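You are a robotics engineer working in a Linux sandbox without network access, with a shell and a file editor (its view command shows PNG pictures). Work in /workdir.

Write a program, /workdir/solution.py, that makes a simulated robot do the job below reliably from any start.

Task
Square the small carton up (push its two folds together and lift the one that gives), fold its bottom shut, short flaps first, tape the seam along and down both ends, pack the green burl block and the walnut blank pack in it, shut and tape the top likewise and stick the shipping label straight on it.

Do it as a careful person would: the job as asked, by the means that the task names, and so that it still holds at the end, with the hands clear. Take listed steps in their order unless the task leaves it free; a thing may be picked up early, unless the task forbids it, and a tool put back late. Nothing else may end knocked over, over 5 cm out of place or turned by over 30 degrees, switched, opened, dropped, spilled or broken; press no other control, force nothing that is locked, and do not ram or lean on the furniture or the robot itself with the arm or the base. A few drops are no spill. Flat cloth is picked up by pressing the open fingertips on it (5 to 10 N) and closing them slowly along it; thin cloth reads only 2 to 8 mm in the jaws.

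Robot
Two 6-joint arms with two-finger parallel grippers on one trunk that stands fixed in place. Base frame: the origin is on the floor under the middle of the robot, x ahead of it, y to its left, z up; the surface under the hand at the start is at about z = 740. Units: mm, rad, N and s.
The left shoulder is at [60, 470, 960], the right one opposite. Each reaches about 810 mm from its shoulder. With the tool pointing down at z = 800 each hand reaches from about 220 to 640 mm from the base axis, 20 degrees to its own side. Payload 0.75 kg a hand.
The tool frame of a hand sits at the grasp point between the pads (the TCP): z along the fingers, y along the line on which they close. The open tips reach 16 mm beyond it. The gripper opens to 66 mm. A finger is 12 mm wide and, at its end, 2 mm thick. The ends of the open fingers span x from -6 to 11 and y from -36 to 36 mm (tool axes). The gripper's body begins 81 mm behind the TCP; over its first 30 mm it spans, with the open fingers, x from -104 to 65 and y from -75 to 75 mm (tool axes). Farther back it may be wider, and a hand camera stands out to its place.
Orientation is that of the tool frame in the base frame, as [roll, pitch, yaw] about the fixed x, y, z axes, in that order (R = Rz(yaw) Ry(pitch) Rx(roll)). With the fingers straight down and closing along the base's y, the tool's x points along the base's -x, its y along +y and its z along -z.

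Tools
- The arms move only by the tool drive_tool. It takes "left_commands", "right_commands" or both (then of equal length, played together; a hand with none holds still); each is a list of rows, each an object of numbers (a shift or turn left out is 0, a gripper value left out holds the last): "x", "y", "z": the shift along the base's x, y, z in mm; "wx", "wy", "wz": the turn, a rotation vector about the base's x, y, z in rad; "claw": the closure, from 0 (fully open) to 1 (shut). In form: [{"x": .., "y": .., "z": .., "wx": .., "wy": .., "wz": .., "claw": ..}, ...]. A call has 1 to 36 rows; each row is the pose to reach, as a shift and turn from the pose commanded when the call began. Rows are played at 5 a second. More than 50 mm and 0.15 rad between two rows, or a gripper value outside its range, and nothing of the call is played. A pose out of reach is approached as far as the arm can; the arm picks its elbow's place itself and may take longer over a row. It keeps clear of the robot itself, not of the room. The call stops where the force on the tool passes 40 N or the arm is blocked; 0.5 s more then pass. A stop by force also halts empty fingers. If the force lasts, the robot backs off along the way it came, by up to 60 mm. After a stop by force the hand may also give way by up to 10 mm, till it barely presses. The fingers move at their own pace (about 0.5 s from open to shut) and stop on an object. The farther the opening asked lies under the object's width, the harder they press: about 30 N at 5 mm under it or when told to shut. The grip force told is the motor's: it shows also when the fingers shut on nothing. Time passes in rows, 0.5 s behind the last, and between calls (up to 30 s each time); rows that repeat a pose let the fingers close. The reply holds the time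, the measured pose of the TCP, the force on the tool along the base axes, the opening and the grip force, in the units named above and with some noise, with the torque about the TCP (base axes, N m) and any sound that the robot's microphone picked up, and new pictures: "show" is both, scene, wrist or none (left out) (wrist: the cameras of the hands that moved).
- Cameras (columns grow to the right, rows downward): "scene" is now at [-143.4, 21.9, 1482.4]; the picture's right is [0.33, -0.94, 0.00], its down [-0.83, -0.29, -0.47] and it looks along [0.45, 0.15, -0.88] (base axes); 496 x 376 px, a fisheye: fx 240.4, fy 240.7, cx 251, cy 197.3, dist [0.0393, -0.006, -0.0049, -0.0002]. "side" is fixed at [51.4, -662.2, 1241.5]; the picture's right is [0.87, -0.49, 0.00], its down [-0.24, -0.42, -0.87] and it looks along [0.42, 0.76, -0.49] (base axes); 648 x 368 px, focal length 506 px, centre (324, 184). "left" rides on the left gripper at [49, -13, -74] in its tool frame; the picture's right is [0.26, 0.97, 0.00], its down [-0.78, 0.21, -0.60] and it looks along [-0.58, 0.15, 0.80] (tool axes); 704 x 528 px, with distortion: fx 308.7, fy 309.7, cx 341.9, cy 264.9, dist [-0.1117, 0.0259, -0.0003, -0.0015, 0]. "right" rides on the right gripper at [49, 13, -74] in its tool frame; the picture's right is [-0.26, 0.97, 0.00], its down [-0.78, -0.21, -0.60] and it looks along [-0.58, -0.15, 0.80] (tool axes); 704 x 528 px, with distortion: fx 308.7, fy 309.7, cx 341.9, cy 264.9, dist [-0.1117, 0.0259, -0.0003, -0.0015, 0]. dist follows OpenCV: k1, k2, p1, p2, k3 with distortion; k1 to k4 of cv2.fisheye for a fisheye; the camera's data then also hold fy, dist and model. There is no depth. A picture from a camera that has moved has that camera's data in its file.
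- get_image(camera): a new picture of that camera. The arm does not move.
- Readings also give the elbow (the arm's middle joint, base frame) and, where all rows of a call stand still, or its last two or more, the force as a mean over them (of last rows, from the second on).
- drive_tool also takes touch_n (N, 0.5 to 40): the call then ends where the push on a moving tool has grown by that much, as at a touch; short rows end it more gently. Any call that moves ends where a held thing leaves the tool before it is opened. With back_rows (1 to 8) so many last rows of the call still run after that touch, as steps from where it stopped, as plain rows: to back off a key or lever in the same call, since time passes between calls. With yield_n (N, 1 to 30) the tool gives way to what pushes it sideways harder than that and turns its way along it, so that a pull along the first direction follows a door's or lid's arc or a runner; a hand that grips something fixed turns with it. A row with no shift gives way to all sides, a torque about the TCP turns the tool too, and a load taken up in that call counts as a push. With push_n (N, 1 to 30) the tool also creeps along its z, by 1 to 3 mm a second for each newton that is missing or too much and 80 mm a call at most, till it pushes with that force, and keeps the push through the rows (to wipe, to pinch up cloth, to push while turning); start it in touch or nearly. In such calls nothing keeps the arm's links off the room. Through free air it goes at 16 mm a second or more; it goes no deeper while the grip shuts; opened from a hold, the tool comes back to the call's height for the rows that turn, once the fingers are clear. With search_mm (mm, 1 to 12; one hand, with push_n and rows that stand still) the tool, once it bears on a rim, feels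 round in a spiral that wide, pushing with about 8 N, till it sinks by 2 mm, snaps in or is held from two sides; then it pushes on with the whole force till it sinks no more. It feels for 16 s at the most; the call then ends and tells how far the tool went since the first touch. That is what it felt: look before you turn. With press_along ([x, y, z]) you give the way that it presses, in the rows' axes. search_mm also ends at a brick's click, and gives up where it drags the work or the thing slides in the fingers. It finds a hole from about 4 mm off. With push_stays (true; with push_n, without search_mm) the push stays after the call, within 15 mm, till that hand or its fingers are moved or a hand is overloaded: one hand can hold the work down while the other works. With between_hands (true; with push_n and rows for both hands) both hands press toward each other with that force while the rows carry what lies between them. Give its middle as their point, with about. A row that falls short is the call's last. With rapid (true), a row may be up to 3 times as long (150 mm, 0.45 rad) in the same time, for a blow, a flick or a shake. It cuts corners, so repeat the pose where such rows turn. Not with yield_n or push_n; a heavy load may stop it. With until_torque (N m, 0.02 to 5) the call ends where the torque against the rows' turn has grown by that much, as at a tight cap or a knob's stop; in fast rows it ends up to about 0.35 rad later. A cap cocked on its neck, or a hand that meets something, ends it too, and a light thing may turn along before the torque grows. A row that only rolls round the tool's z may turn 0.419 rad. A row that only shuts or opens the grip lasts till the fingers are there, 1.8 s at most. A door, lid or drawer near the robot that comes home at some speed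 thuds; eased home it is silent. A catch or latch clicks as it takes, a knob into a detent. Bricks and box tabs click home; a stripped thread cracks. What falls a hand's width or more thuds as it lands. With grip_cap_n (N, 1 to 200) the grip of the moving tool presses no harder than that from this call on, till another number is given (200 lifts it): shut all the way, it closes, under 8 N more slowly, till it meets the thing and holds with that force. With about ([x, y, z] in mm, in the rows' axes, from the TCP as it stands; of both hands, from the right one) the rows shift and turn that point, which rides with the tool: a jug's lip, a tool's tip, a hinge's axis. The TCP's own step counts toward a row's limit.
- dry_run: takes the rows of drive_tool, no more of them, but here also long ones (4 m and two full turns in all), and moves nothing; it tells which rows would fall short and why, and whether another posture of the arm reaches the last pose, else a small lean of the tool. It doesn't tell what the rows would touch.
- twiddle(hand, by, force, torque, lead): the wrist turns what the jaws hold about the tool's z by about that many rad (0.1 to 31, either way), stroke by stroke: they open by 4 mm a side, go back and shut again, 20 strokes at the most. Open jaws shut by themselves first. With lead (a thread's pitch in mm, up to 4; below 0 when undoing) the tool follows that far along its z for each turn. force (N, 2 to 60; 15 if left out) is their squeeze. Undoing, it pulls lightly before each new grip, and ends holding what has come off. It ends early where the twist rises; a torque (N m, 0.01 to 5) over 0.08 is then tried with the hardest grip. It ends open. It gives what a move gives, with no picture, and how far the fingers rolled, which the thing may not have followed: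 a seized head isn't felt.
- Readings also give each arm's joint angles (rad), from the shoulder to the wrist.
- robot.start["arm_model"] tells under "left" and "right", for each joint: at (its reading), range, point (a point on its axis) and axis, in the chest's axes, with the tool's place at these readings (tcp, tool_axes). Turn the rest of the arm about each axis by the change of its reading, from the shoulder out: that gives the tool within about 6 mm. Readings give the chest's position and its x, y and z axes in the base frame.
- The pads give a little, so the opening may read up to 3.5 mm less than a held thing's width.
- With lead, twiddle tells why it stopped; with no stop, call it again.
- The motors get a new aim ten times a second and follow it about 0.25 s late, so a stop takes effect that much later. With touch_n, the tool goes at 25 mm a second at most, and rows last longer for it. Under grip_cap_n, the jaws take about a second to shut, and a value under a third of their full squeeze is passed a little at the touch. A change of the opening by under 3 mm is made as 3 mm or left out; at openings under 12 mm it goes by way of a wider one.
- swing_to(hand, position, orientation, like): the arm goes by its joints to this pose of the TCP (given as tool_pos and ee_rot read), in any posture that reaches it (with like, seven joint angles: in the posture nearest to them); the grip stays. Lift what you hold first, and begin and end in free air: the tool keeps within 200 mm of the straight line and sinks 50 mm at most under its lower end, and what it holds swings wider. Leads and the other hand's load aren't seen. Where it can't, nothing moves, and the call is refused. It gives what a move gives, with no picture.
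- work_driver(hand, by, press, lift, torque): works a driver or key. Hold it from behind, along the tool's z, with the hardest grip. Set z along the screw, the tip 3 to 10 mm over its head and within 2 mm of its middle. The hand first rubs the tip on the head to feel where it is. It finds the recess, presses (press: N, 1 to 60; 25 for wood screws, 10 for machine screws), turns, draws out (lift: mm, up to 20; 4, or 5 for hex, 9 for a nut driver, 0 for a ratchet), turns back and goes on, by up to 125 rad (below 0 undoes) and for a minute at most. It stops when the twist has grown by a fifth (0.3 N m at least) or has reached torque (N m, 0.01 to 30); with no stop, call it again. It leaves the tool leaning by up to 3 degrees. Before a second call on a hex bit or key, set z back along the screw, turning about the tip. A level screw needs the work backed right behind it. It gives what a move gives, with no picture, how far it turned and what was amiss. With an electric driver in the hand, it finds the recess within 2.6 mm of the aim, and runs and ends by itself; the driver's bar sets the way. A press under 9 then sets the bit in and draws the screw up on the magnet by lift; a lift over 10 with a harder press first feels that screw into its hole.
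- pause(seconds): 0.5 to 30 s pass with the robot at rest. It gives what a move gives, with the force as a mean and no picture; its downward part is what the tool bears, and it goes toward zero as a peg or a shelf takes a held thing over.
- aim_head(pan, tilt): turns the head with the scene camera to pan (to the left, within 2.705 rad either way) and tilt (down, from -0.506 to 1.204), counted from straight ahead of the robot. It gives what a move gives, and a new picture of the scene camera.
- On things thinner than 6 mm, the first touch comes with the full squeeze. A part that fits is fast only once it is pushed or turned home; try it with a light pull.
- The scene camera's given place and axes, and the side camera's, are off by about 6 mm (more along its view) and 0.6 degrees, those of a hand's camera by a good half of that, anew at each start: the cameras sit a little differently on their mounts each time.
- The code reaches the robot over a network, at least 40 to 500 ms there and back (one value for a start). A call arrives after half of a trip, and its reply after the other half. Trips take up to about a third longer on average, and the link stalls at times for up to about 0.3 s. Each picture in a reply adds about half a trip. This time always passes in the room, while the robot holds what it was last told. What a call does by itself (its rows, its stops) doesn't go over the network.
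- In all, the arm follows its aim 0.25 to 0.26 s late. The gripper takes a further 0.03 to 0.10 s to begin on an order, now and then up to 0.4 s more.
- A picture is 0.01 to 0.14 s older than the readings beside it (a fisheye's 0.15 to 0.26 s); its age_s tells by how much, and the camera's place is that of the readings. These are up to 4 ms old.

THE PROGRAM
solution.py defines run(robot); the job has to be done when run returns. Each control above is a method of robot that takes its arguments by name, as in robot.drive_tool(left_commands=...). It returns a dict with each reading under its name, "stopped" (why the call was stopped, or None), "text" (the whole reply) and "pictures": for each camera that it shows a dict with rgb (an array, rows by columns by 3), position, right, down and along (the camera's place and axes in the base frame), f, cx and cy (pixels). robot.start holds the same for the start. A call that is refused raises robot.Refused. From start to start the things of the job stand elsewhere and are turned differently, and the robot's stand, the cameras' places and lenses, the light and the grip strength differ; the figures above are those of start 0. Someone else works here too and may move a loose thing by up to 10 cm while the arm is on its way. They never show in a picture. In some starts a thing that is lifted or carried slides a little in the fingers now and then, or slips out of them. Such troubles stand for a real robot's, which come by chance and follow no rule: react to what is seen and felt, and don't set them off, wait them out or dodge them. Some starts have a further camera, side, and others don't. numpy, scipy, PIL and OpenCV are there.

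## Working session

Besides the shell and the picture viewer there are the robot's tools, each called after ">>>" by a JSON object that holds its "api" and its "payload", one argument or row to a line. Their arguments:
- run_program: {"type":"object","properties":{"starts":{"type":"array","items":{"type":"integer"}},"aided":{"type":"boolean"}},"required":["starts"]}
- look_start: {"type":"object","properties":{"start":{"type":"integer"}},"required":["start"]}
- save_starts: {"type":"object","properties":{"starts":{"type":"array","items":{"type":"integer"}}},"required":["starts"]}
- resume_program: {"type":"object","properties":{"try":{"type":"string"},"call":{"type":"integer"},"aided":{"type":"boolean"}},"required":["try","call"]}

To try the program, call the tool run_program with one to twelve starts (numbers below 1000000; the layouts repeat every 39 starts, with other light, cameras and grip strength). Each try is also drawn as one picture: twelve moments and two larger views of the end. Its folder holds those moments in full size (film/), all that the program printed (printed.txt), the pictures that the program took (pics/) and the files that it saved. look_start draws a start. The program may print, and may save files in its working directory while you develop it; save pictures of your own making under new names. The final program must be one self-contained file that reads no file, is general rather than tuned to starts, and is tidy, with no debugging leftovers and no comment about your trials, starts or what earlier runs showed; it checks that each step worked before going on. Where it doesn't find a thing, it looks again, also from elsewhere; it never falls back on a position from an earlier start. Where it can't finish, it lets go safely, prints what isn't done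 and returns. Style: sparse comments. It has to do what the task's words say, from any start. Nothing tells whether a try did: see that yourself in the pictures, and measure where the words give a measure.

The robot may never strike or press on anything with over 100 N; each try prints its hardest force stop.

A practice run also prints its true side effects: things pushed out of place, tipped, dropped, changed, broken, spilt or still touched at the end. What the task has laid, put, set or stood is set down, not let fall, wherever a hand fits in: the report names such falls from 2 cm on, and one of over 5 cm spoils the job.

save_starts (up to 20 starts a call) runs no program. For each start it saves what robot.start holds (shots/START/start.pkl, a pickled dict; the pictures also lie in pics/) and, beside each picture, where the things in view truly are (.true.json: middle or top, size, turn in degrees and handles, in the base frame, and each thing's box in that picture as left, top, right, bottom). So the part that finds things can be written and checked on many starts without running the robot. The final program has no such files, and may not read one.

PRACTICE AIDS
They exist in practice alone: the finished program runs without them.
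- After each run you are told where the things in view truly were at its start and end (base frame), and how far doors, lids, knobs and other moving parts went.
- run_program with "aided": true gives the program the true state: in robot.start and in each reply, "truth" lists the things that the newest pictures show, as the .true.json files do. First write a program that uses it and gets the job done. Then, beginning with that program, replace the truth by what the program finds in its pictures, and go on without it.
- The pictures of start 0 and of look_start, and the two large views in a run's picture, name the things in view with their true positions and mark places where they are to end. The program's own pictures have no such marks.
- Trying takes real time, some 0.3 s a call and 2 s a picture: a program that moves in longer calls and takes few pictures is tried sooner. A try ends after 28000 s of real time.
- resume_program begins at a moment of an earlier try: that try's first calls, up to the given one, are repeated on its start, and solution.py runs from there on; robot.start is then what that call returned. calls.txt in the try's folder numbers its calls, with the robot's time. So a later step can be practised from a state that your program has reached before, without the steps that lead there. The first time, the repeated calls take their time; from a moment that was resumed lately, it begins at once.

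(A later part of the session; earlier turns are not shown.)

```bash
cd /workdir && cat src/f_job.py
```

```text
LOOKS = ((-0.1, 0.8), (0.35, 0.75), (-0.55, 0.75))
SHUT = (90, 90, 90, 90)
GROUND = pose((0, 0, TABLE - 50)), vec(2000, 2000, 50)
LABEL_SPOT = pose((0, -30, CARD))
STAND = pose(PLATFORM.mean(0) - 50 * Z), (PLATFORM[2] - PLATFORM[0]) / 2 + (18, 0, 60)


def near(A, B, mm, deg):
    return np.linalg.norm(A[:2, 3] - B[:2, 3]) < mm and gap(A, B)[1] < math.radians(deg)


def flare(box):
    return max(-box.flaps[::2].min(), 0)


def footprint(T, half):
    return apply(T, outline(CORNERS[[1, 3, 7, 5]] * half, [8] * 4)[:, 0])


def block_box(name, A):
    half = BLOCKS[name][0] / 2
    return shifted(A, half[2] * Z), half


class Job:
    def __init__(self, robot):
        self.rig = Rig(robot)
        self.eyes = Eyes(self.rig)
        self.blocks, self.packed, self.held = {}, [], None
        self.box, self.gun_grip, self.tries = None, GUN_GRIP, 0
        self.heights = [3.6, 3.0, 4.4, 3.4, 5.2]

    def steps(self):
        return [("look the table over", self.survey), ("make room", self.make_room), ("square the carton up", self.square_up),
                ("stand it on end", self.stand_up), ("fold the bottom shut", self.shut_bottom), ("tape the bottom", self.tape),
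                ("turn it over", self.turn_over), ("pack the blocks", self.pack), ("fold the top shut", self.shut_top), ("tape the top", self.tape),
                ("stick the label on", self.stick_label), ("put the tape gun back", self.tidy_up)]

    def attempt(self, step):
        for self.tries in range(5):
            try:
                return step()
            except Failed as why:
                note('  FAILED: %s' % why)
                trouble = why
                self.back_off()
        raise trouble

    def back_off(self):
        rig = self.rig
        for arm in (rig.right, rig.left):
            with suppress(Failed):
                rig.go(arm, arm.read, opening=None if arm.weight else max(arm.opening, 40), hold=2)
                rig.go(arm, *arm.away(20 * Z - 25 * arm.goal[:3, 2], 80 * Z - 55 * arm.goal[:3, 2]), speed=80)
        with suppress(Failed):
            self.lay_gun_down()
        with suppress(Failed):
            rest(rig)

    def persist(self, arm, action):
        """Try something with one hand a few times while the other one stays where it is."""
        for _ in range(4):
            try:
                return action()
            except Failed as why:
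                note('  retry: %s' % why)
                trouble = why
                if arm.weight:
                    break
                self.rig.go(arm, *arm.away(0, 70 * Z), opening=60)
                rest(self.rig, arm)
        raise trouble

    def turn_head(self, pan, tilt):
        return self.rig.call("aim_head", pan=pan, tilt=tilt)["pictures"]["scene"]

    def find(self, what, finder):
        """Look for a thing; if need be, with the free arms drawn back and from other sides."""
        rig = self.rig
        found = finder(self.eyes.view(rig.picture("scene")))
        if found is None:
            note('  %s not seen at once' % what)
            free = [a for a in (rig.left, rig.right) if not (a.weight or a.effort.any() or a.opening < 12)]
            if free:
                rest(rig, *free)
            for look in LOOKS[::-1]:
                if found is None or look == LOOKS[0]:
                    view = self.eyes.view(self.turn_head(*look))
                    found = finder(view) if found is None else found
        if found is None:
            raise Failed(f"{what} can't be seen")
        return found

    def see(self, *guesses, **spread):
        """Find the carton near one of the states that it may be in, or else farther off."""
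        def finder(view):
            fits = [find_carton(view, box, **spread) for box in guesses]
            for d in sorted(grid((-50, 0, 50), range(-150, 151, 50)), key=np.linalg.norm):
                if max(found for _, found in fits) < 0.64:
                    fits += [find_carton(view, Carton(box.stance, box.state + np.pad(d, (0, 7))), **{**spread, "spread": (25, 25, 14)}) for box in guesses]
            box, found = max(fits, key=lambda fit: fit[1])
            csnap(self.rig, box, found)
            return box if found > (0.66 if box.stance == "lying" else 0.57) else None

        return self.keep(self.find("the carton", finder))

    def keep(self, box):
        self.box, self.rig.obstacles["carton"] = box, box.bounds()
        return box

    def see_flat(self):
        box = Carton.at("lying", self.find("the flat carton", find_flat), angle=2)
        csnap(self.rig, box, 1)
        return self.keep(box)

    def see_blocks(self):
        """A block that is out of sight has the other one lying on it."""
        names = [name for name in BLOCKS if name not in self.packed and name != self.held]

        def finder(view):
            found = {name: find_block(view, name, TABLE) for name in names}
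            seen = [A for A in found.values() if A is not None]
            if len(seen) == len(names) and (len(seen) < 2 or gap(*seen)[0] > 42):
                return found
            if len(names) == 2 and self.piled:
                upper, lower = sorted(names, key=lambda name: name != self.piled)
                A = find_block(view, upper, TABLE + BLOCKS[lower][0][2])
                return None if A is None else {upper: A, lower: placed(*A[:2, 3], TABLE, heading(A))}

        self.blocks = self.find("a block", finder)
        self.piled = next((name for name, A in self.blocks.items() if A[2, 3] > TABLE), None)
        bsnap(self.rig, self.blocks)
        return self.blocks

    def things(self, *but):
        return [STAND, self.feeder[0], (self.label, vec(*LABEL / 2 + 10, 8))] + [block_box(name, A) for name, A in self.blocks.items() if name not in but]

    def left_limit(self, name):
        """How far to the left the table is free of this block; in line with the carton the left hand needs more room."""
        p = footprint(*block_box(name, self.blocks[name]))
        return (p[:, 1] + np.interp(np.abs(p[:, 0] - self.x), (50, 90), (0, 40))).min()

    def survey(self):
        rest(self.rig)
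        for pan in (0.0, 0.3, -0.3):
            if not self.eyes.head_known:
                self.eyes.calibrate_head(self.turn_head(pan, 1.15))
        self.x = max(350, find_table_edge(self.eyes.view(self.turn_head(*LOOKS[0]))) + 96)
        self.label = self.find("the label", find_label)
        self.feeder = [(self.label @ pose((26, 0, -38)), vec(59, 60, 38)), (self.label, vec(*LABEL / 2, 1))]
        self.gun_home = self.see_gun()
        self.piled = None
        self.see_blocks()
        C = self.see_flat().base
        marks = [(flat_model(), C)] + [(block_model(name), A) for name, A in self.blocks.items()]
        for arm, y in ((self.rig.left, -15), (self.rig.right, -75)):
            views = []
            for T in gazes(arm.side, apply(C, y * Y), self.things()):
                self.rig.travel({arm: T}, {arm: 66})
                views.append(self.eyes.hand_view(arm))
            rest(self.rig, arm)
            self.eyes.calibrate_arm(arm.side, views, marks)

    def make_room(self):
        self.clear_blocks()
        x, y = max(356, self.x - 36), min(self.box.base[1, 3], min(map(self.left_limit, self.blocks)) - 345)
        spots = (placed(x, np.clip(y, -228 + 0.6 * (x - 356), -120), TABLE, 0) for x in (x, x - 10, x - 20))
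        self.flat_spot = best(spots, lambda C: clearance([left_stop(C, 130, 0), left_stop(C, 190, 30)], self.feeder), 14)
        view = self.eyes.view(self.rig.picture("scene"))
        self.parking = parking(view, self.see_gun(), self.flat_spot)
        note('  spot %s parking %s %.0f' % (self.flat_spot[:2, 3], self.parking[:2, 3], heading(self.parking)))
        self.move_gun(self.parking)

    def hover(self, arm, finder, planner, checker):
        """Take a hand to the beginning of its path to a thing; returns where that then is, for somebody may move it meanwhile."""
        A = finder()
        for _ in range(3):
            self.rig.travel({arm: posture(arm.side, *planner(A))}, {arm: 66})
            if checker(self.eyes.hand_view(arm), A):
                return A
            rest(self.rig, arm)
            before, A = A, finder()
            if near(before, A, 6, 4):
                break
        self.rig.travel({arm: posture(arm.side, *planner(A))})
        return A

    def see_gun(self):
        return self.find("the tape gun", find_gun)

    def move_gun(self, goal):
        rig, boxes = self.rig, [GROUND, STAND, self.box.bounds()]

        def move():
            A = self.hover(rig.right, self.see_gun, lambda A: gun_move(A, goal, boxes)[1], gun_seen_at)
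            action, way = gun_move(A, goal, boxes)
            note('  %s from %s %.0f %.1f comfort %.2f' % (action.__name__, I(A[:3, 3]), heading(A), A[2, 2], comfort({"right": way}, boxes)))
            action(rig, way)
            rest(rig, rig.right)

        for _ in range(7):
            if near(self.see_gun(), goal, 22, 10):
                return
            self.persist(rig.right, move)
        raise Failed("the tape gun won't go to its place")

    def clear_blocks(self):
        """Lay a block that is in the way of the work on the other one."""
        if self.held is None:
            self.see_blocks()
            name = min(self.blocks, key=self.left_limit)
            if self.piled or self.left_limit(name) > 95:
                return
            self.draw_out(max(self.blocks, key=self.left_limit))
            self.fetch(name)
        name, L = self.held, self.rig.left
        rest(self.rig, L)
        self.see_blocks()
        (lower, A), = self.blocks.items()
        down = at_block(shifted(A, BLOCKS[lower][0][2] * Z), BLOCKS[name][0][2], self.things(lower))[1]
        self.piled = name
        self.put([shifted(down, d * Z) for d in (70, 15, -2)])
        rest(self.rig, L)
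        self.see_blocks()

    def label_gap(self, name, A):
        """How far a block at A, and the fingers that take it, stay from the label."""
        path = at_block(A, BLOCKS[name][0][2], self.things(name))
        return min(clearance(path, self.feeder, HULL), outside(footprint(placed(*A[:2, 3], LABEL_Z, heading(A)), BLOCKS[name][0] * (0.5, 0.5, 0)), *self.feeder[1]).min())

    def hover_at_block(self, name, *holds):
        def planner(A):
            return at_block(A, BLOCKS[name][0][2], self.things(name), *holds)

        return planner(self.hover(self.rig.left, lambda: self.see_blocks()[name], planner, lambda view, A: block_seen_at(view, name, A)))

    def draw_out(self, name):
        """A block that lies too near the label is taken by its end and drawn away from it."""
        if self.label_gap(name, self.blocks[name]) < 7:
            path = self.hover_at_block(name, ((28, 30), (28, 45), (42, 48), (55, 50)))
            shift = best((-d * self.label[:3, 0] for d in range(15, 70, 8)), lambda d: self.label_gap(name, shifted(self.blocks[name], d)), 16)
            draw_block(self.rig, path, shift)
            rest(self.rig, self.rig.left)

    def fetch(self, name):
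        def take():
            self.draw_out(name)
            self.way_back = self.hover_at_block(name)
            if self.label_gap(name, self.blocks[name]) < 4:
                raise Failed("a block lies too near the label")
            take_block(self.rig, self.way_back, BLOCKS[name][0][2])

        self.persist(self.rig.left, take)
        self.held = name

    def put(self, path):
        try:
            put_block(self.rig, path)
        finally:
            self.held = self.held if self.rig.left.weight else None

    def square_up(self):
        rig, bends = self.rig, 0
        if self.tries:
            self.see_tube(self.box.base, (4, 20, 40, 62, 85), (0, 40))
            self.clear_blocks()
        else:
            self.see_flat()
        for _ in range(12):
            C, angle = self.box.base, self.box.angle
            if angle > 87 - 4 * bends:
                return
            if angle < 30 and not near(C, self.flat_spot, *((16, 6) if angle < 9 else (40, 12))):
                self.see_tube(drag(rig, C, self.flat_spot, ON_FLAT, self.things(), 60 + 2.5 * angle), (angle / 2,), (0, 30))
            elif angle < 9:
                crack_open(rig, C, self.heights[0])
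                self.heights.append(self.heights.pop(0))
                self.see_tube(C, (4, 18), (12,))
            else:
                C = raise_walls(rig, C, angle)
                bends += 1
                overbend(rig, C, 5 * bends)
                rest(rig)
                self.see_tube(C, (78, 92), (-10, 15, 40))
        raise Failed("the walls won't stand square")

    def see_tube(self, C, angles, shifts):
        box = self.see(*(Carton.at("lying", C @ pose(y * Y), angle=a) for a in angles for y in shifts), walls=8, flaps=2)
        return self.see_flat() if box.angle < 6 else box

    def handy(self, plan):
        return comfort(tumble_paths(*plan)[0], self.things())

    def tip_over(self, plans, stance, yaw):
        """Tumble the carton by the most comfortable of these plans, and see that it stands as it should."""
        plan = best(plans, self.handy, 0.12)
        self.tumbled = Carton.at(stance, plan[1] @ placed(0, 0, 0, yaw))
        tumble(self.rig, *plan)
        if self.see(self.tumbled, self.box, walls=12).stance != stance:
            raise Failed("the carton slipped")

    def stand_up(self):
        if self.tries and self.see(self.box, self.tumbled).stance == "on flaps":
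            return
        box = self.box
        start = placed(*box.frame[:3, 3], box.yaw)
        ends = (placed(max(370, self.x), y, TABLE + FLAP + DEEP / 2, 0) for y in (-140, -160, -180, -200, -215))
        # With one fingertip above the other, the hands keep the loose walls square.
        self.tip_over(((start, end, LONG + 2 * CARD, TABLE + 172, (90, 180), (tilt, 103), -28) for end in ends for tilt in (95, 85)), "on flaps", -90)

    def turn_over(self):
        def handy(B):
            return max(map(self.handy, self.flips(B)))

        if self.tries and self.see(self.box, self.tumbled).stance == "on bottom":
            return
        for _ in range(2):
            if handy(self.box.rim) < 0.05:
                self.shove(best((self.rim_at(x, y, -12) for y in (-150, -175, -200) for x in (375, 355, 335) if x > self.x - 45), handy, 0.18))
        self.tip_over(self.flips(self.box.rim), "on bottom", 0)

    def shove(self, spot):
        spot = drag(self.rig, self.box.rim, spot, ON_SHUT, self.things())
        self.see(Carton.at(self.box.stance, spot, SHUT), self.box, flaps=2)

    def flips(self, B):
        ends = (placed(x, y, TABLE + CARD + DEEP / 2 + 12, 0) for y in (-180, -195) for x in (max(375, self.x), 395, 358, 342) if x > self.x - 40)
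        return ((shifted(B, -(DEEP / 2 + 12) * Z), end, SHORT + 2 * CARD, TABLE + 185, (180, 0), (102.5, 77.5)) for end in ends)

    def rim_at(self, x, y, yaw):
        return placed(x, y, self.box.rim[2, 3], yaw)

    def top_spot(self):
        return self.rim_at(max(365, self.x), -85, -33)

    def shut_bottom(self):
        self.shut(self.rim_at(max(352, self.x - 38), -115, -23))

    def shut_top(self):
        self.shut(self.top_spot())

    def see_flaps(self):
        return self.see(*(Carton.at(self.box.stance, self.box.base, (a, b, a, b)) for a, b in ((-25, 0), (0, 85), (50, 85), (90, 90))), flaps=18)

    def shut(self, spot):
        """Ends with the left hand holding both long flaps down."""
        rig, box = self.rig, self.box
        self.spot = spot
        if self.tries:
            box = self.see_flaps()
        if box.flaps[::2].max() < 30:
            if not near(box.rim, spot, 18, 6) or comfort(short_paths(box.rim)) < 0:
                self.lead(take_flap(rig, [box.rim, spot], box.flaps[0]), spot)
                release_flap(rig)
                box = self.see(self.box, spread=(8, 8, 4))
            fold_short_flaps(rig, box.rim, 12 + 4 * self.tries)
            approach(rig, long_paths(box.rim, flare(box)), 30)
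            box = self.see(Carton.at(box.stance, box.base, (box.flaps[0], 88, box.flaps[2], 88)), spread=(8, 8, 4))
            if box.flaps[1::2].min() < 76:
                raise Failed("the short flaps sprang back")
        if box.flaps[::2].min() < 80:
            fold_long_flaps(rig, box.rim, flare(box))
            box = self.see(Carton.at(box.stance, box.base, SHUT), spread=(8, 8, 4), flaps=2)
        elif not near(box.rim, spot, 25, 9):
            self.shove(spot)
        straddle(rig, self.box.rim)
        rest(rig, rig.right)

    def tape(self):
        rig = self.rig
        if self.tries:
            with suppress(Failed):
                self.move_gun(self.parking)
            if self.see_flaps().flaps.min() > 75 and self.taped():
                return
            self.shut(self.spot)
        self.persist(rig.right, self.fetch_gun)
        gsnap(rig, 'hover')
        T = self.sight(rig.right.read @ inv(GUN_GRIP))
        if T is None or np.any(np.greater(gap(self.gun_grip, GUN_GRIP), (40, 0.28))):
            raise Failed("the tape gun has shifted in the hand")
        rips = tape_seam(rig, self.box.rim, inv(T) @ rig.right.goal, self.sight)
        note('  rips %s' % rips)
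        self.lay_gun_down()
        rest(rig, rig.left)
        self.see(self.box, flaps=2)
        if not self.taped():
            raise Failed("the tape doesn't cover the seam and both ends")

    def taped(self):
        """The head sees the seam and the near end; the right hand looks at the far end."""
        rig = self.rig
        _, seam, near_end = tape_shares(self.eyes.view(rig.picture("scene")), self.box)
        note('  tape seam %.2f near %.2f' % (seam, near_end))
        if seam < 0.8 or near_end < 0.6:
            return False
        rig.travel({rig.right: behind(self.box.rim)}, {rig.right: 66})
        far_end = tape_shares(self.eyes.hand_view(rig.right), self.box)[0]
        note('  tape far %.2f' % far_end)
        rest(rig, rig.right)
        return far_end > 0.6

    def sight(self, T):
        T = self.eyes.held_gun(T, self.box)
        note('   sight', None if T is None else I(apply(inv(self.box.rim) @ T, ROLLER) - CARD * Z))
        if T is not None:
            self.gun_grip = inv(T) @ self.rig.right.read
        return T

    def lead(self, G, spot):
        """Slide the carton by its flap till it is seen at the spot; returns the grip as it then is."""
        for _ in range(3):
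            slide(self.rig, G, spot)
            box = self.see(Carton.at(self.box.stance, spot, self.box.flaps))
            G = inv(box.rim) @ self.rig.right.goal
            if near(box.rim, spot, 8, 3):
                break
        return G

    def fetch_gun(self):
        """Ends with the gun hanging over the carton's far end."""
        rig, gun = self.rig, self.see_gun()
        if not near(gun, self.parking, 50, 20) or ease("right", raising(gun))[0] < 0:
            self.move_gun(self.parking)
        self.see(self.box, spread=(6, 6, 3), flaps=2)
        self.gun_grip = GUN_GRIP
        take_gun(rig, raising(self.hover(rig.right, self.see_gun, raising, gun_seen_at)))
        rig.travel({rig.right: posture("right", *taping(self.box.rim))})

    def lay_gun_down(self):
        if self.rig.right.weight:
            put_gun(self.rig, self.parking, self.gun_grip)

    def pack(self):
        rig, box = self.rig, self.box
        if self.tries:
            box = self.see(box, flaps=20)
        if box.flaps[::2].max() > -25:
            spread_flaps(rig, box.rim)
            box = self.see(Carton.at(box.stance, box.base, (-50, 0, -50, 0)))
        rest(rig, rig.left)
        aside = self.rim_at(box.base[0, 3], -180, 0)

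        def suits(B):
            walls = footprint(B, vec(LONG / 2 + CARD, SHORT / 2 + CARD, LABEL_Z - B[2, 3]))
            return min(comfort({"left": packing(B, TABLE, 34)}), *(outside(walls, *part).min() / 50 for part in self.feeder))

        spot = best((self.rim_at(x, y, yaw) for x in (min(self.x, 365), 345, 325) for y in (-70, -50, -90) for yaw in (3, 15, -9)), suits)
        G = take_flap(rig, [box.rim, aside, spot, self.top_spot()], box.flaps[0])
        while len(self.packed) < len(BLOCKS):
            if self.held is None:
                slide(rig, G, aside)
                self.keep(Carton.at(box.stance, aside, box.flaps))
                self.see_blocks()
                self.fetch(self.piled or next(iter(self.blocks)))
            name, floor = self.held, TABLE + CARD + sum(BLOCKS[name][0][2] for name in self.packed)
            height = BLOCKS[name][0][2]
            rig.travel({rig.left: posture("left", *packing(spot, floor, height))})
            G = self.lead(G, spot)
            self.put(packing(self.box.rim @ pose((0, 0, 9, -9, 0)[self.tries] * Y), floor, height))
            hsnap(rig, 'packed')
            self.packed.append(name)
            self.blocks.pop(name, None)
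            rest(rig, rig.left)
        self.lead(G, self.top_spot())
        release_flap(rig)
        self.see(self.box, spread=(8, 8, 4))

    def stick_label(self):
        rig, L = self.rig, self.rig.left
        box = self.see(self.box, flaps=2)
        if not L.weight and not near(box.rim, self.top_spot(), 45, 14):
            self.shove(self.top_spot())
        P = self.box.rim @ LABEL_SPOT
        if L.weight or not (self.tries and self.label_at(self.eyes.view(rig.picture("scene")), P) is not None):
            self.label = self.label if L.weight else self.find("the label", find_label)
            take, lay = label_paths(self.label, P, [*self.feeder, self.box.bounds()])
            if not L.weight:
                self.way_back = take[4:1:-2]
                take_label(rig, take)
            rig.travel({L: posture("left", *lay)})
            if self.label_at(self.eyes.view(rig.picture("scene")), self.label) is not None:
                L.carry()
                raise Failed("the label stayed on the feeder")
            lay_label(rig, lay, P)
        else:
            rig.travel({rig.right: thumb(P, 42, 40)}, {rig.right: 44})
        press_label(rig, P)
        rest(rig)
        P = self.see(self.box, flaps=2).rim @ LABEL_SPOT
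        A = self.find("the label on the carton", lambda view: self.label_at(view, P))
        note('  label', I((inv(P) @ A)[:2, 3]), '%.1f' % heading(inv(P) @ A))
        if not near(A, P, 25, 8):
            raise Failed("the label lies askew")

    @staticmethod
    def label_at(view, P):
        A = fit_level(view, label_model(), (*P[:2, 3], heading(P)), P[2, 3], 0.4, (8, 8, 6))
        return A if A is not None and view.shows(on(A, grid((-52, 0, 20, 52), (-32, 0, 32))), white) > 0.4 else None

    def tidy_up(self):
        self.move_gun(self.gun_home)

    def let_go(self):
        """Put what the left hand still holds back where it came from."""
        rig, L = self.rig, self.rig.left
        if L.weight:
            over, down = self.way_back[:2]
            rig.travel({L: posture("left", over, down)})
            rig.go(L, down, speed=60)
            L.carry()
            rig.go(L, down, down, down @ pose(-60 * Z), opening=60)
            rest(rig)


def run(robot):
    job = Job(robot)
    steps = job.steps()
    for k, (name, step) in enumerate(steps):
        try:
            job.attempt(step)
        except Failed as why:
            with suppress(Failed):
                job.let_go()
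            print(f"Stopped because {why}. Not done: {', '.join(name for name, _ in steps[k:])}.")
            return
    print("The carton is packed, taped and labelled.")
```

```bash
cd /workdir && sed -n 1,330p src/e_moves.py
```

```text
def tilted(side, tilt, turn=0):
    """Fingers leaning in from the arm's own side. Turn 0 closes along y, 90 has the camera outside, -90 inside."""
    s = SIGN[side]
    return rot(X, s * tilt) @ rot(Z, s * turn) @ DOWN


def leaning(toward, tilt, camera=-X):
    """Tool axes with the wrist leaning by tilt toward a level direction."""
    return aim(-(Z * math.cos(math.radians(tilt)) + unit(toward) * math.sin(math.radians(tilt))), camera)


def tip(p, R, offset=(0, 0, 16)):
    return pose(np.asarray(p, float) - R @ np.asarray(offset, float), R)


def clearance(path, boxes, parts=HULL[HULL[:, 2] < -70]):
    """How far these parts of the hand (its body, if none are named) stay from the boxes."""
    p = np.array([apply(T, parts[:, :3]) for T in path])
    p = np.linspace(p[:-1], p[1:], 9)
    return min(((outside(p, *box) - parts[:, 3]).min() for box in boxes), default=99.0)


def best(choices, score, enough=0.2):
    """The first choice that scores well enough, or else the least bad one."""
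    tried = []
    for choice in choices:
        tried.append((score(choice), choice))
        if tried[-1][0] >= enough:
            break
    return max(tried, key=lambda t: t[0])[1]


def comfort(paths, boxes=()):
    """How well hands can follow their paths; below zero, they strain or graze something."""
    return min(min(e + 9 * min(e, 0), clearance(path, boxes) / 60) for side, path in paths.items() for e in ease(side, path)[:1])


def easiest(side, paths, boxes=()):
    return best(paths, lambda path: comfort({side: path}, boxes))


def rest(rig, *arms):
    rig.travel({a: pose((245, -490 * SIGN[a.side], 1115), DOWN) for a in arms or (rig.left, rig.right)})


def approach(rig, paths, opening):
    paths = {a: paths[a.side] for a in (rig.left, rig.right)}
    rig.travel({a: posture(a.side, *p) for a, p in paths.items()}, {a: opening for a in paths})
    return paths


def check_grip(arm, low, high, what):
    if not low < arm.opening < high:
        arm.carry()
        raise Failed(f"{what} isn't in the hand")


GAZES = {"left": ((25, 90), (35, 45), (30, 0), (45, -45), (62, -90)), "right": ((15, 90), (20, 0), (45, 0), (45, -90), (70, -90))}


def gazes(side, p, boxes):
    """Poses, with the wrist bent in many ways, in which a hand's camera looks at the point p."""
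    home = unit((shoulder(side) - p) * (1, 1, 0))
    aims = [p + back * home + up * Z for up in (0, 35) for back in (0, 40, 80)]
    paths = [easiest(side, ([tip(q, tilted(side, *angles), (-62, 0, 237))] * 2 for q in aims), boxes) for angles in GAZES[side]]
    return [path[0] for path in paths if comfort({side: path}, boxes) > 0]


ON_FLAT = [(x, y, 9) for x in (0, -35, 35, -70, -100) for y in (65, 90, 35)], ((0, -170, 12), (-40, -170, 12))
ON_SHUT = ((-60, 45, CARD), (0, 55, CARD)), ((60, -45, CARD), (0, -55, CARD))


def drag_paths(C, D, places, boxes, over):
    way = [shifted(C, over * Z), shifted(C, 12 * Z)] + [blend(C, D, s) for s in np.linspace(0, 1, 6)]

    def choices(side, points, tilts):
        home = (shoulder(side) - way[4][:3, 3]) * (1, 1, 0)
        for tilt, place, turn, s in product(tilts, points, (0, -15, 15, 30), (1, -1)):
            toward = rot(Z, turn) @ home
            yield [tip(apply(W, place), leaning(toward, tilt, s * toward)) for W in way]

    return {"left": easiest("left", choices("left", places[0], (28, 36, 43)), boxes), "right": easiest("right", choices("right", places[1], (20, 32)), boxes)}


def press_along(rig, paths, over=60):
    rig.drive({a: p[1:2] for a, p in paths.items()}, dict.fromkeys(paths, 14))
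    shifts = rig.seat({a: p[2] for a, p in paths.items()}, -9 * Z)
    pull = unit(sum(p[-1] - p[2] for p in paths.values())[:3, 3] + 1e-6) * 4 - 9 * Z
    rig.drive({a: [shifted(T, d) for T in paths[a][3:]] for a, d in zip(paths, shifts)}, efforts={a: pull for a in paths}, speed=80)
    rig.drive({a: a.away(0, (over - 30) * Z, over * Z) for a in paths})


def drag(rig, C, D, places, boxes, over=60):
    """Slide the carton from the pose C toward D under the fingertips of both hands; returns where it should then be."""
    plans = ((W, drag_paths(C, W, places, boxes, over)) for W in (D, blend(C, D, 0.5)))
    D, paths = best(plans, lambda plan: comfort(plan[1], boxes), 0.03)
    press_along(rig, approach(rig, paths, 14), over)
    rest(rig)
    return D


def fold_at(deg):
    """The right fold in the flat carton's frame when the walls stand at deg, and the way from it to the left fold."""
    a = math.radians(deg)
    p = vec(0, -LONG / 2 - SHORT * math.cos(a), CARD + SHORT * math.sin(a))
    return p, unit(vec(0, LONG / 2, CARD) - p)


def left_stop(C, y, z, tilt=49, side=1):
    return C @ tip((0, y, z), tilted("left", tilt, 90 * side), (-3.5 * side, 0, 16))


def crack_open(rig, C, height):
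    """Push the folds together and lift the right one. It gives only if it is pushed a little above the table."""
    L, R = rig.left, rig.right
    ey, edges = C[:3, 1], {L: vec(3.5, 0, 16), R: vec(-3.5, 0, 16)}

    def left(y, z):
        return left_stop(C, y, z, 26, -1)

    def right(y, z, angle=0):
        return C @ tip((0, y, z), tilted("right", 17 * (1 - angle / 55), 90), edges[R])

    def places():
        return [apply(inv(C), apply(a.read, edges[a])) for a in (L, R)]

    rig.travel({L: left(124, 70), R: right(-277, 70)}, {L: 13, R: 13})
    rig.drive({L: [left(124, 14)], R: [right(-277, 14)]})
    for a in (L, R):
        rig.go(a, shifted(a.goal, -28 * Z), touch_n=4)
    l, r = places()
    level = right(-274, r[2] + height)
    rig.drive({L: [L.goal], R: [level]}, efforts={L: -12 * Z})
    for push in (12, 24):
        rig.go(R, shifted(R.goal, push * ey), speed=30)
        rig.trim(R, level[2, 3])
    (_, l[1], _), r = places()
    stop = left(*l[1:])
    angles, forces = (2, 5.5, 5.5, 8, 14, 22, 32, 42, 50), (14, 14, 33, 33, 28, 22, 20, 18, 18)
    arc = [right(*(r + fold_at(t)[0] - fold_at(2)[0])[1:], max(t - 6, 0)) for t in angles]
    rig.drive({L: [stop] * 9, R: arc}, speed=35,
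              efforts={L: [-f * ey - 14 * Z for f in forces], R: [f * C[:3, :3] @ fold_at(t)[1] for t, f in zip(angles, forces)]})
    snap(rig, 'arc')
    rig.drive({L: [stop] * 3, R: arc[6:3:-1]}, speed=80, efforts={L: [-f * ey - 10 * Z for f in (10, 6, 3)], R: [f * ey for f in (10, 6, 0)]})
    rig.drive({L: [shifted(stop, 15 * ey + 10 * Z), left(150, 70)], R: [shifted(arc[4], -35 * ey), shifted(arc[4], 60 * Z - 55 * ey)]})
    rest(rig)


def fork(C, deg, width=40, back=0):
    """The right hand with a finger on either side of the raised fold."""
    tilt = np.interp(deg, (95, 140), (40, 22))
    t, a = math.radians(tilt), math.radians(max(deg, 90 - tilt))
    upper = fold_at(deg)[0] + vec(0, width * (math.cos(t) + math.sin(t) / math.tan(a)) - 3, CARD)
    return C @ tip(upper, tilted("right", tilt), (0, width / 2, 16 + back))


def raise_walls(rig, C, angle):
    """Push the raised fold up against the left hand's stop, then pin the carton down and take that hand away."""
    L, R = rig.left, rig.right
    ey, angle = C[:3, 1], max(angle - 4, 10)
    rig.travel({L: left_stop(C, 140, 70), R: shifted(fork(C, angle, back=60), -20 * ey)}, {L: 40, R: 40})
    rig.go(L, left_stop(C, 126, 18))
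    rig.go(L, shifted(L.goal, -28 * Z), touch_n=4)
    rig.drive({L: [L.goal], R: [shifted(fork(C, angle, back=angle / 10), -20 * ey)]}, efforts={L: -12 * Z}, speed=60)
    C, stop = shifted(C, 10 * ey + 5 * Z), L.goal
    angles = angle + (97 - angle) * vec(0, 0.07, 0.18, 0.38, 0.6, 0.8, 1)
    forces = [6, 12, 13, 14, 14, 13, 12]
    rig.drive({L: [stop] * 7, R: [fork(C, t) for t in angles]}, speed=70,
              efforts={L: [-0.6 * f * ey - 12 * Z for f in forces], R: [f * C[:3, :3] @ fold_at(t)[1] for t, f in zip(angles, forces)]})
    snap(rig, 'raised')
    for _ in range(7):
        rig.go(R, fork(C, 99), effort=4 * ey - 20 * Z, speed=50)
        if R.force[2] > 22:
            break
        C = shifted(C, -2.5 * Z)
    snap(rig, 'pinned')
    rig.go(L, *L.away(0, 10 * ey + 12 * Z, 40 * ey + 75 * Z, 190 * ey + 170 * Z))
    snap(rig, 'alone')
    if R.force[2] < 8:
        raise Failed("the carton slid away")
    return C


def overbend(rig, C, seconds):
    """The creases spring back, so the walls are pressed over as far as they go."""
    R, ey = rig.right, C[:3, 1]
    rig.drive({R: [fork(C, t) for t in (107, 116, 125)]}, efforts={R: [4 * ey - f * Z for f in (18, 14, 10)]}, speed=60)
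    for angle in np.arange(127.5, 153, 2.5):
        rig.go(R, fork(C, angle), effort=R.effort)
        if R.force[2] > 18:
            break
    rig.call("pause", seconds=seconds)
    snap(rig, 'over %d' % angle)
    rig.go(R, *[fork(C, t) for t in np.linspace(angle, 80, 6)[1:]], fork(C, 80, back=60), speed=80)


def tumble_paths(start, end, width, top, angles, tilts, aside=0):
    """Both hands' ways, and the directions that they squeeze in."""
    way = [(blend(start, end, s) @ pose(R=rot(Y, np.interp(s, (0, 1), angles))), np.interp(s, (0, 1), tilts)) for s in np.linspace(0, 1, 9)]
    way = way[:1] + [(shifted(W, (top - W[2, 3]) * Z), t) for W, t in way] + [(shifted(way[-1][0], -3 * Z), tilts[1])]
    paths = {a: [W @ tip((aside, -s * width / 2, 0), tilted(a, t, 90)) for W, t in way] for a, s in SIGN.items()}
    inward = {a: np.array([s * W[:3, 1] for W, t in way]) for a, s in SIGN.items()}
    return {a: [shifted(p[0], -d * inward[a][0] + up * Z) for d, up in ((28, 85), (20, 10))] + p for a, p in paths.items()}, inward


def tumble(rig, *plan, squeeze=16):
    """Squeeze the carton between both hands and tip it over about y.

    It goes between two level frames, near which the fingertips hold it; at an angle of 0 the hands lie flat."""
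    L, R = rig.left, rig.right
    paths, inward = tumble_paths(*plan)
    paths, inward = approach(rig, paths, 50), {a: inward[a.side] for a in (L, R)}
    rig.drive({a: p[1:2] for a, p in paths.items()})
    rig.drive({a: p[2:3] for a, p in paths.items()}, speed=50)
    rig.drive({a: p[2:3] for a, p in paths.items()}, efforts={a: squeeze * f[0] for a, f in inward.items()})
    state(rig, 'squeezed')
    efforts = {a: squeeze * inward[a] + lift * Z for a, lift in ((L, 5), (R, 1))}
    rig.drive({a: p[3:4] for a, p in paths.items()}, efforts={a: f[1] for a, f in efforts.items()}, speed=120)
    snap(rig, 'up')
    if gap(L.read, R.read)[0] < gap(L.goal, R.goal)[0] - 12:
        raise Failed("the carton slipped")
    rig.drive({a: p[4:-1] for a, p in paths.items()}, efforts={a: f[2:-1] for a, f in efforts.items()}, speed=120)
    snap(rig, 'turned')
    rig.drive({a: p[-1:] for a, p in paths.items()}, efforts={a: squeeze * f[-1] for a, f in inward.items()}, speed=50)
    rig.drive({a: a.away(0, -25 * f[-1] + 8 * Z, -70 * f[-1] + 130 * Z) for a, f in inward.items()})


def on_flap(B, out, deg, r, off=0.0):
    """A point on the outer face of the flap that looks out along this axis of the rim B, when it is folded in by deg."""
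    b = math.radians(deg)
    hinge = out * SHORT / 2 if out[1] else out * LONG / 2 - Z * CARD
    up, face = Z * math.cos(b) - out * math.sin(b), out * math.cos(b) + Z * math.sin(b)
    return apply(B, hinge + up * r + face * CARD + out * off)


def sliding(A, B):
    return [shifted(blend(A, B, s), 14 * Z) for s in np.linspace(0, 1, 7)] + [B]


def flap_grip(stations, angle):
    """The right hand's path for taking the long flap on the -y side and leading the rim through these frames."""
    hinge = pose((0, -SHORT / 2 - CARD / 2, 0), rot(X, -angle))
    way = stations[:1] + [W for A, B in zip(stations, stations[1:]) for W in sliding(A, B)]
    grips = [hinge @ pose(52 * Z, rot(Z, turn) @ DOWN @ rot(Y, slant)) for slant in (0, -20, 20) for turn in (0, 180)]
    return easiest("right", ([way[0] @ G @ pose(-60 * Z)] + [W @ G for W in way] + [way[-1] @ G @ pose(-60 * Z)] for G in grips))


def take_flap(rig, stations, angle):
    """Returns the tool's pose in the frame of the rim."""
    R, path = rig.right, flap_grip(stations, angle)
    rig.travel({R: posture("right", *path)}, {R: 60})
    rig.go(R, path[1], speed=100)
    rig.go(R, opening=0, hold=6, grip_cap_n=20)
    state(rig, 'flap')
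    check_grip(R, 0.8, 12, "the flap")
    return inv(stations[0]) @ path[1]


def slide(rig, G, B):
    R = rig.right
    rig.go(R, *[W @ G for W in sliding(R.goal @ inv(G), B)], speed=100)
    check_grip(R, 0.8, 12, "the flap")


def release_flap(rig):
    R = rig.right
    rig.go(R, opening=50, hold=3)
    rig.go(R, R.goal @ pose(-65 * Z))


def flap_paths(B, left, steps, width, pad=1, slants=(0, 15, -15, 28, -28), shift=0):
    """Both hands' ways for pushing two opposite flaps with the outer (1) or the inner (-1) finger's pad.

    A step holds the flap's angle, the radius of the touch, a distance off the flap and the tool's tilt."""
    paths = {}
    for side, out in (("left", left), ("right", -left)):
        way, choices = B[:3, :3] @ out, []
        camera = np.cross(Z, way)
        camera *= np.sign(camera @ (shoulder(side) - B[:3, 3]))
        for slant in slants:
            for c in (camera, -camera):
                axes = [leaning(way, step[3], c) @ rot(Y, -slant) for step in steps]
                finger = vec(0, np.sign(axes[0][:, 1] @ way) * pad * width / 2, 16)
                choices.append([tip(on_flap(B, out, *step[:3]) - c * shift, A, finger) for step, A in zip(steps, axes)])
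        paths[side] = easiest(side, choices)
    return paths


def spread_paths(B):
    steps = [(0, 115, -16, 25), (0, 56, -16, 25)] + [(5 - t, 56, 0, 25 + t / 10) for t in (10, 30, 55, 80)] + [(-30, 58, 0, 28), (-15, 125, 0, 25)]
    return flap_paths(B, Y, steps, 44, -1)


def short_paths(B):
    steps = ((0, 94, 17, 24), (0, 56, 17, 24), (0, 56, 0, 24), (25, 56, 0, 24), (50, 54, 0, 24), (75, 50, 0, 24),
             (100, 46, 0, 24), (125, 48, 0, 18), (145, 50, 0, 12), (160, 50, 0, 10), (125, 48, 0, 18), (95, 48, 0, 24), (20, 70, 0, 24), (-10, 95, 0, 24))
    return flap_paths(B, -X, steps, 36, slants=(10, 15), shift=9)


def long_paths(B, flare):
    steps = [(-flare, 110, 15, 28), (-flare, 56, 15, 28)] + [(t, 56, 0, 28) for t in np.linspace(-flare, 0, 3)]
    return flap_paths(B, Y, steps + [(25, 56, 0, 30), (50, 52, 0, 36), (72, 46, 0, 42), (92, 40, 0, 44)], 30)


def spread_flaps(rig, B):
    paths = approach(rig, spread_paths(B), 44)
    rig.drive({a: p[1:-2] for a, p in paths.items()}, speed=80, hold=5)
    rig.drive({a: p[-2:] for a, p in paths.items()})


def fold_short_flaps(rig, B, seconds):
    """The flaps are held far down inside until their creases have set."""
    paths = approach(rig, short_paths(B), 36)
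    rig.drive({a: p[1:5] for a, p in paths.items()}, speed=80)
    outward = {a: SIGN[a.side] * B[:3, 0] for a in paths}
    rig.drive({a: p[5:10] for a, p in paths.items()}, speed=80,
              efforts={a: [7 * (math.sin(t) * d - math.cos(t) * Z) for t in np.radians([0, 10, 35, 55, 70])] for a, d in outward.items()})
    rig.call("pause", seconds=seconds)
    snap(rig, 'short140')
    rig.drive({a: p[10:] for a, p in paths.items()})


def fold_long_flaps(rig, B, flare):
    paths = approach(rig, long_paths(B, flare), 30)
    rig.drive({a: p[1:-1] for a, p in paths.items()}, speed=80)
    rig.seat({a: p[-1] for a, p in paths.items()}, -12 * Z)
    snap(rig, 'long90')
```

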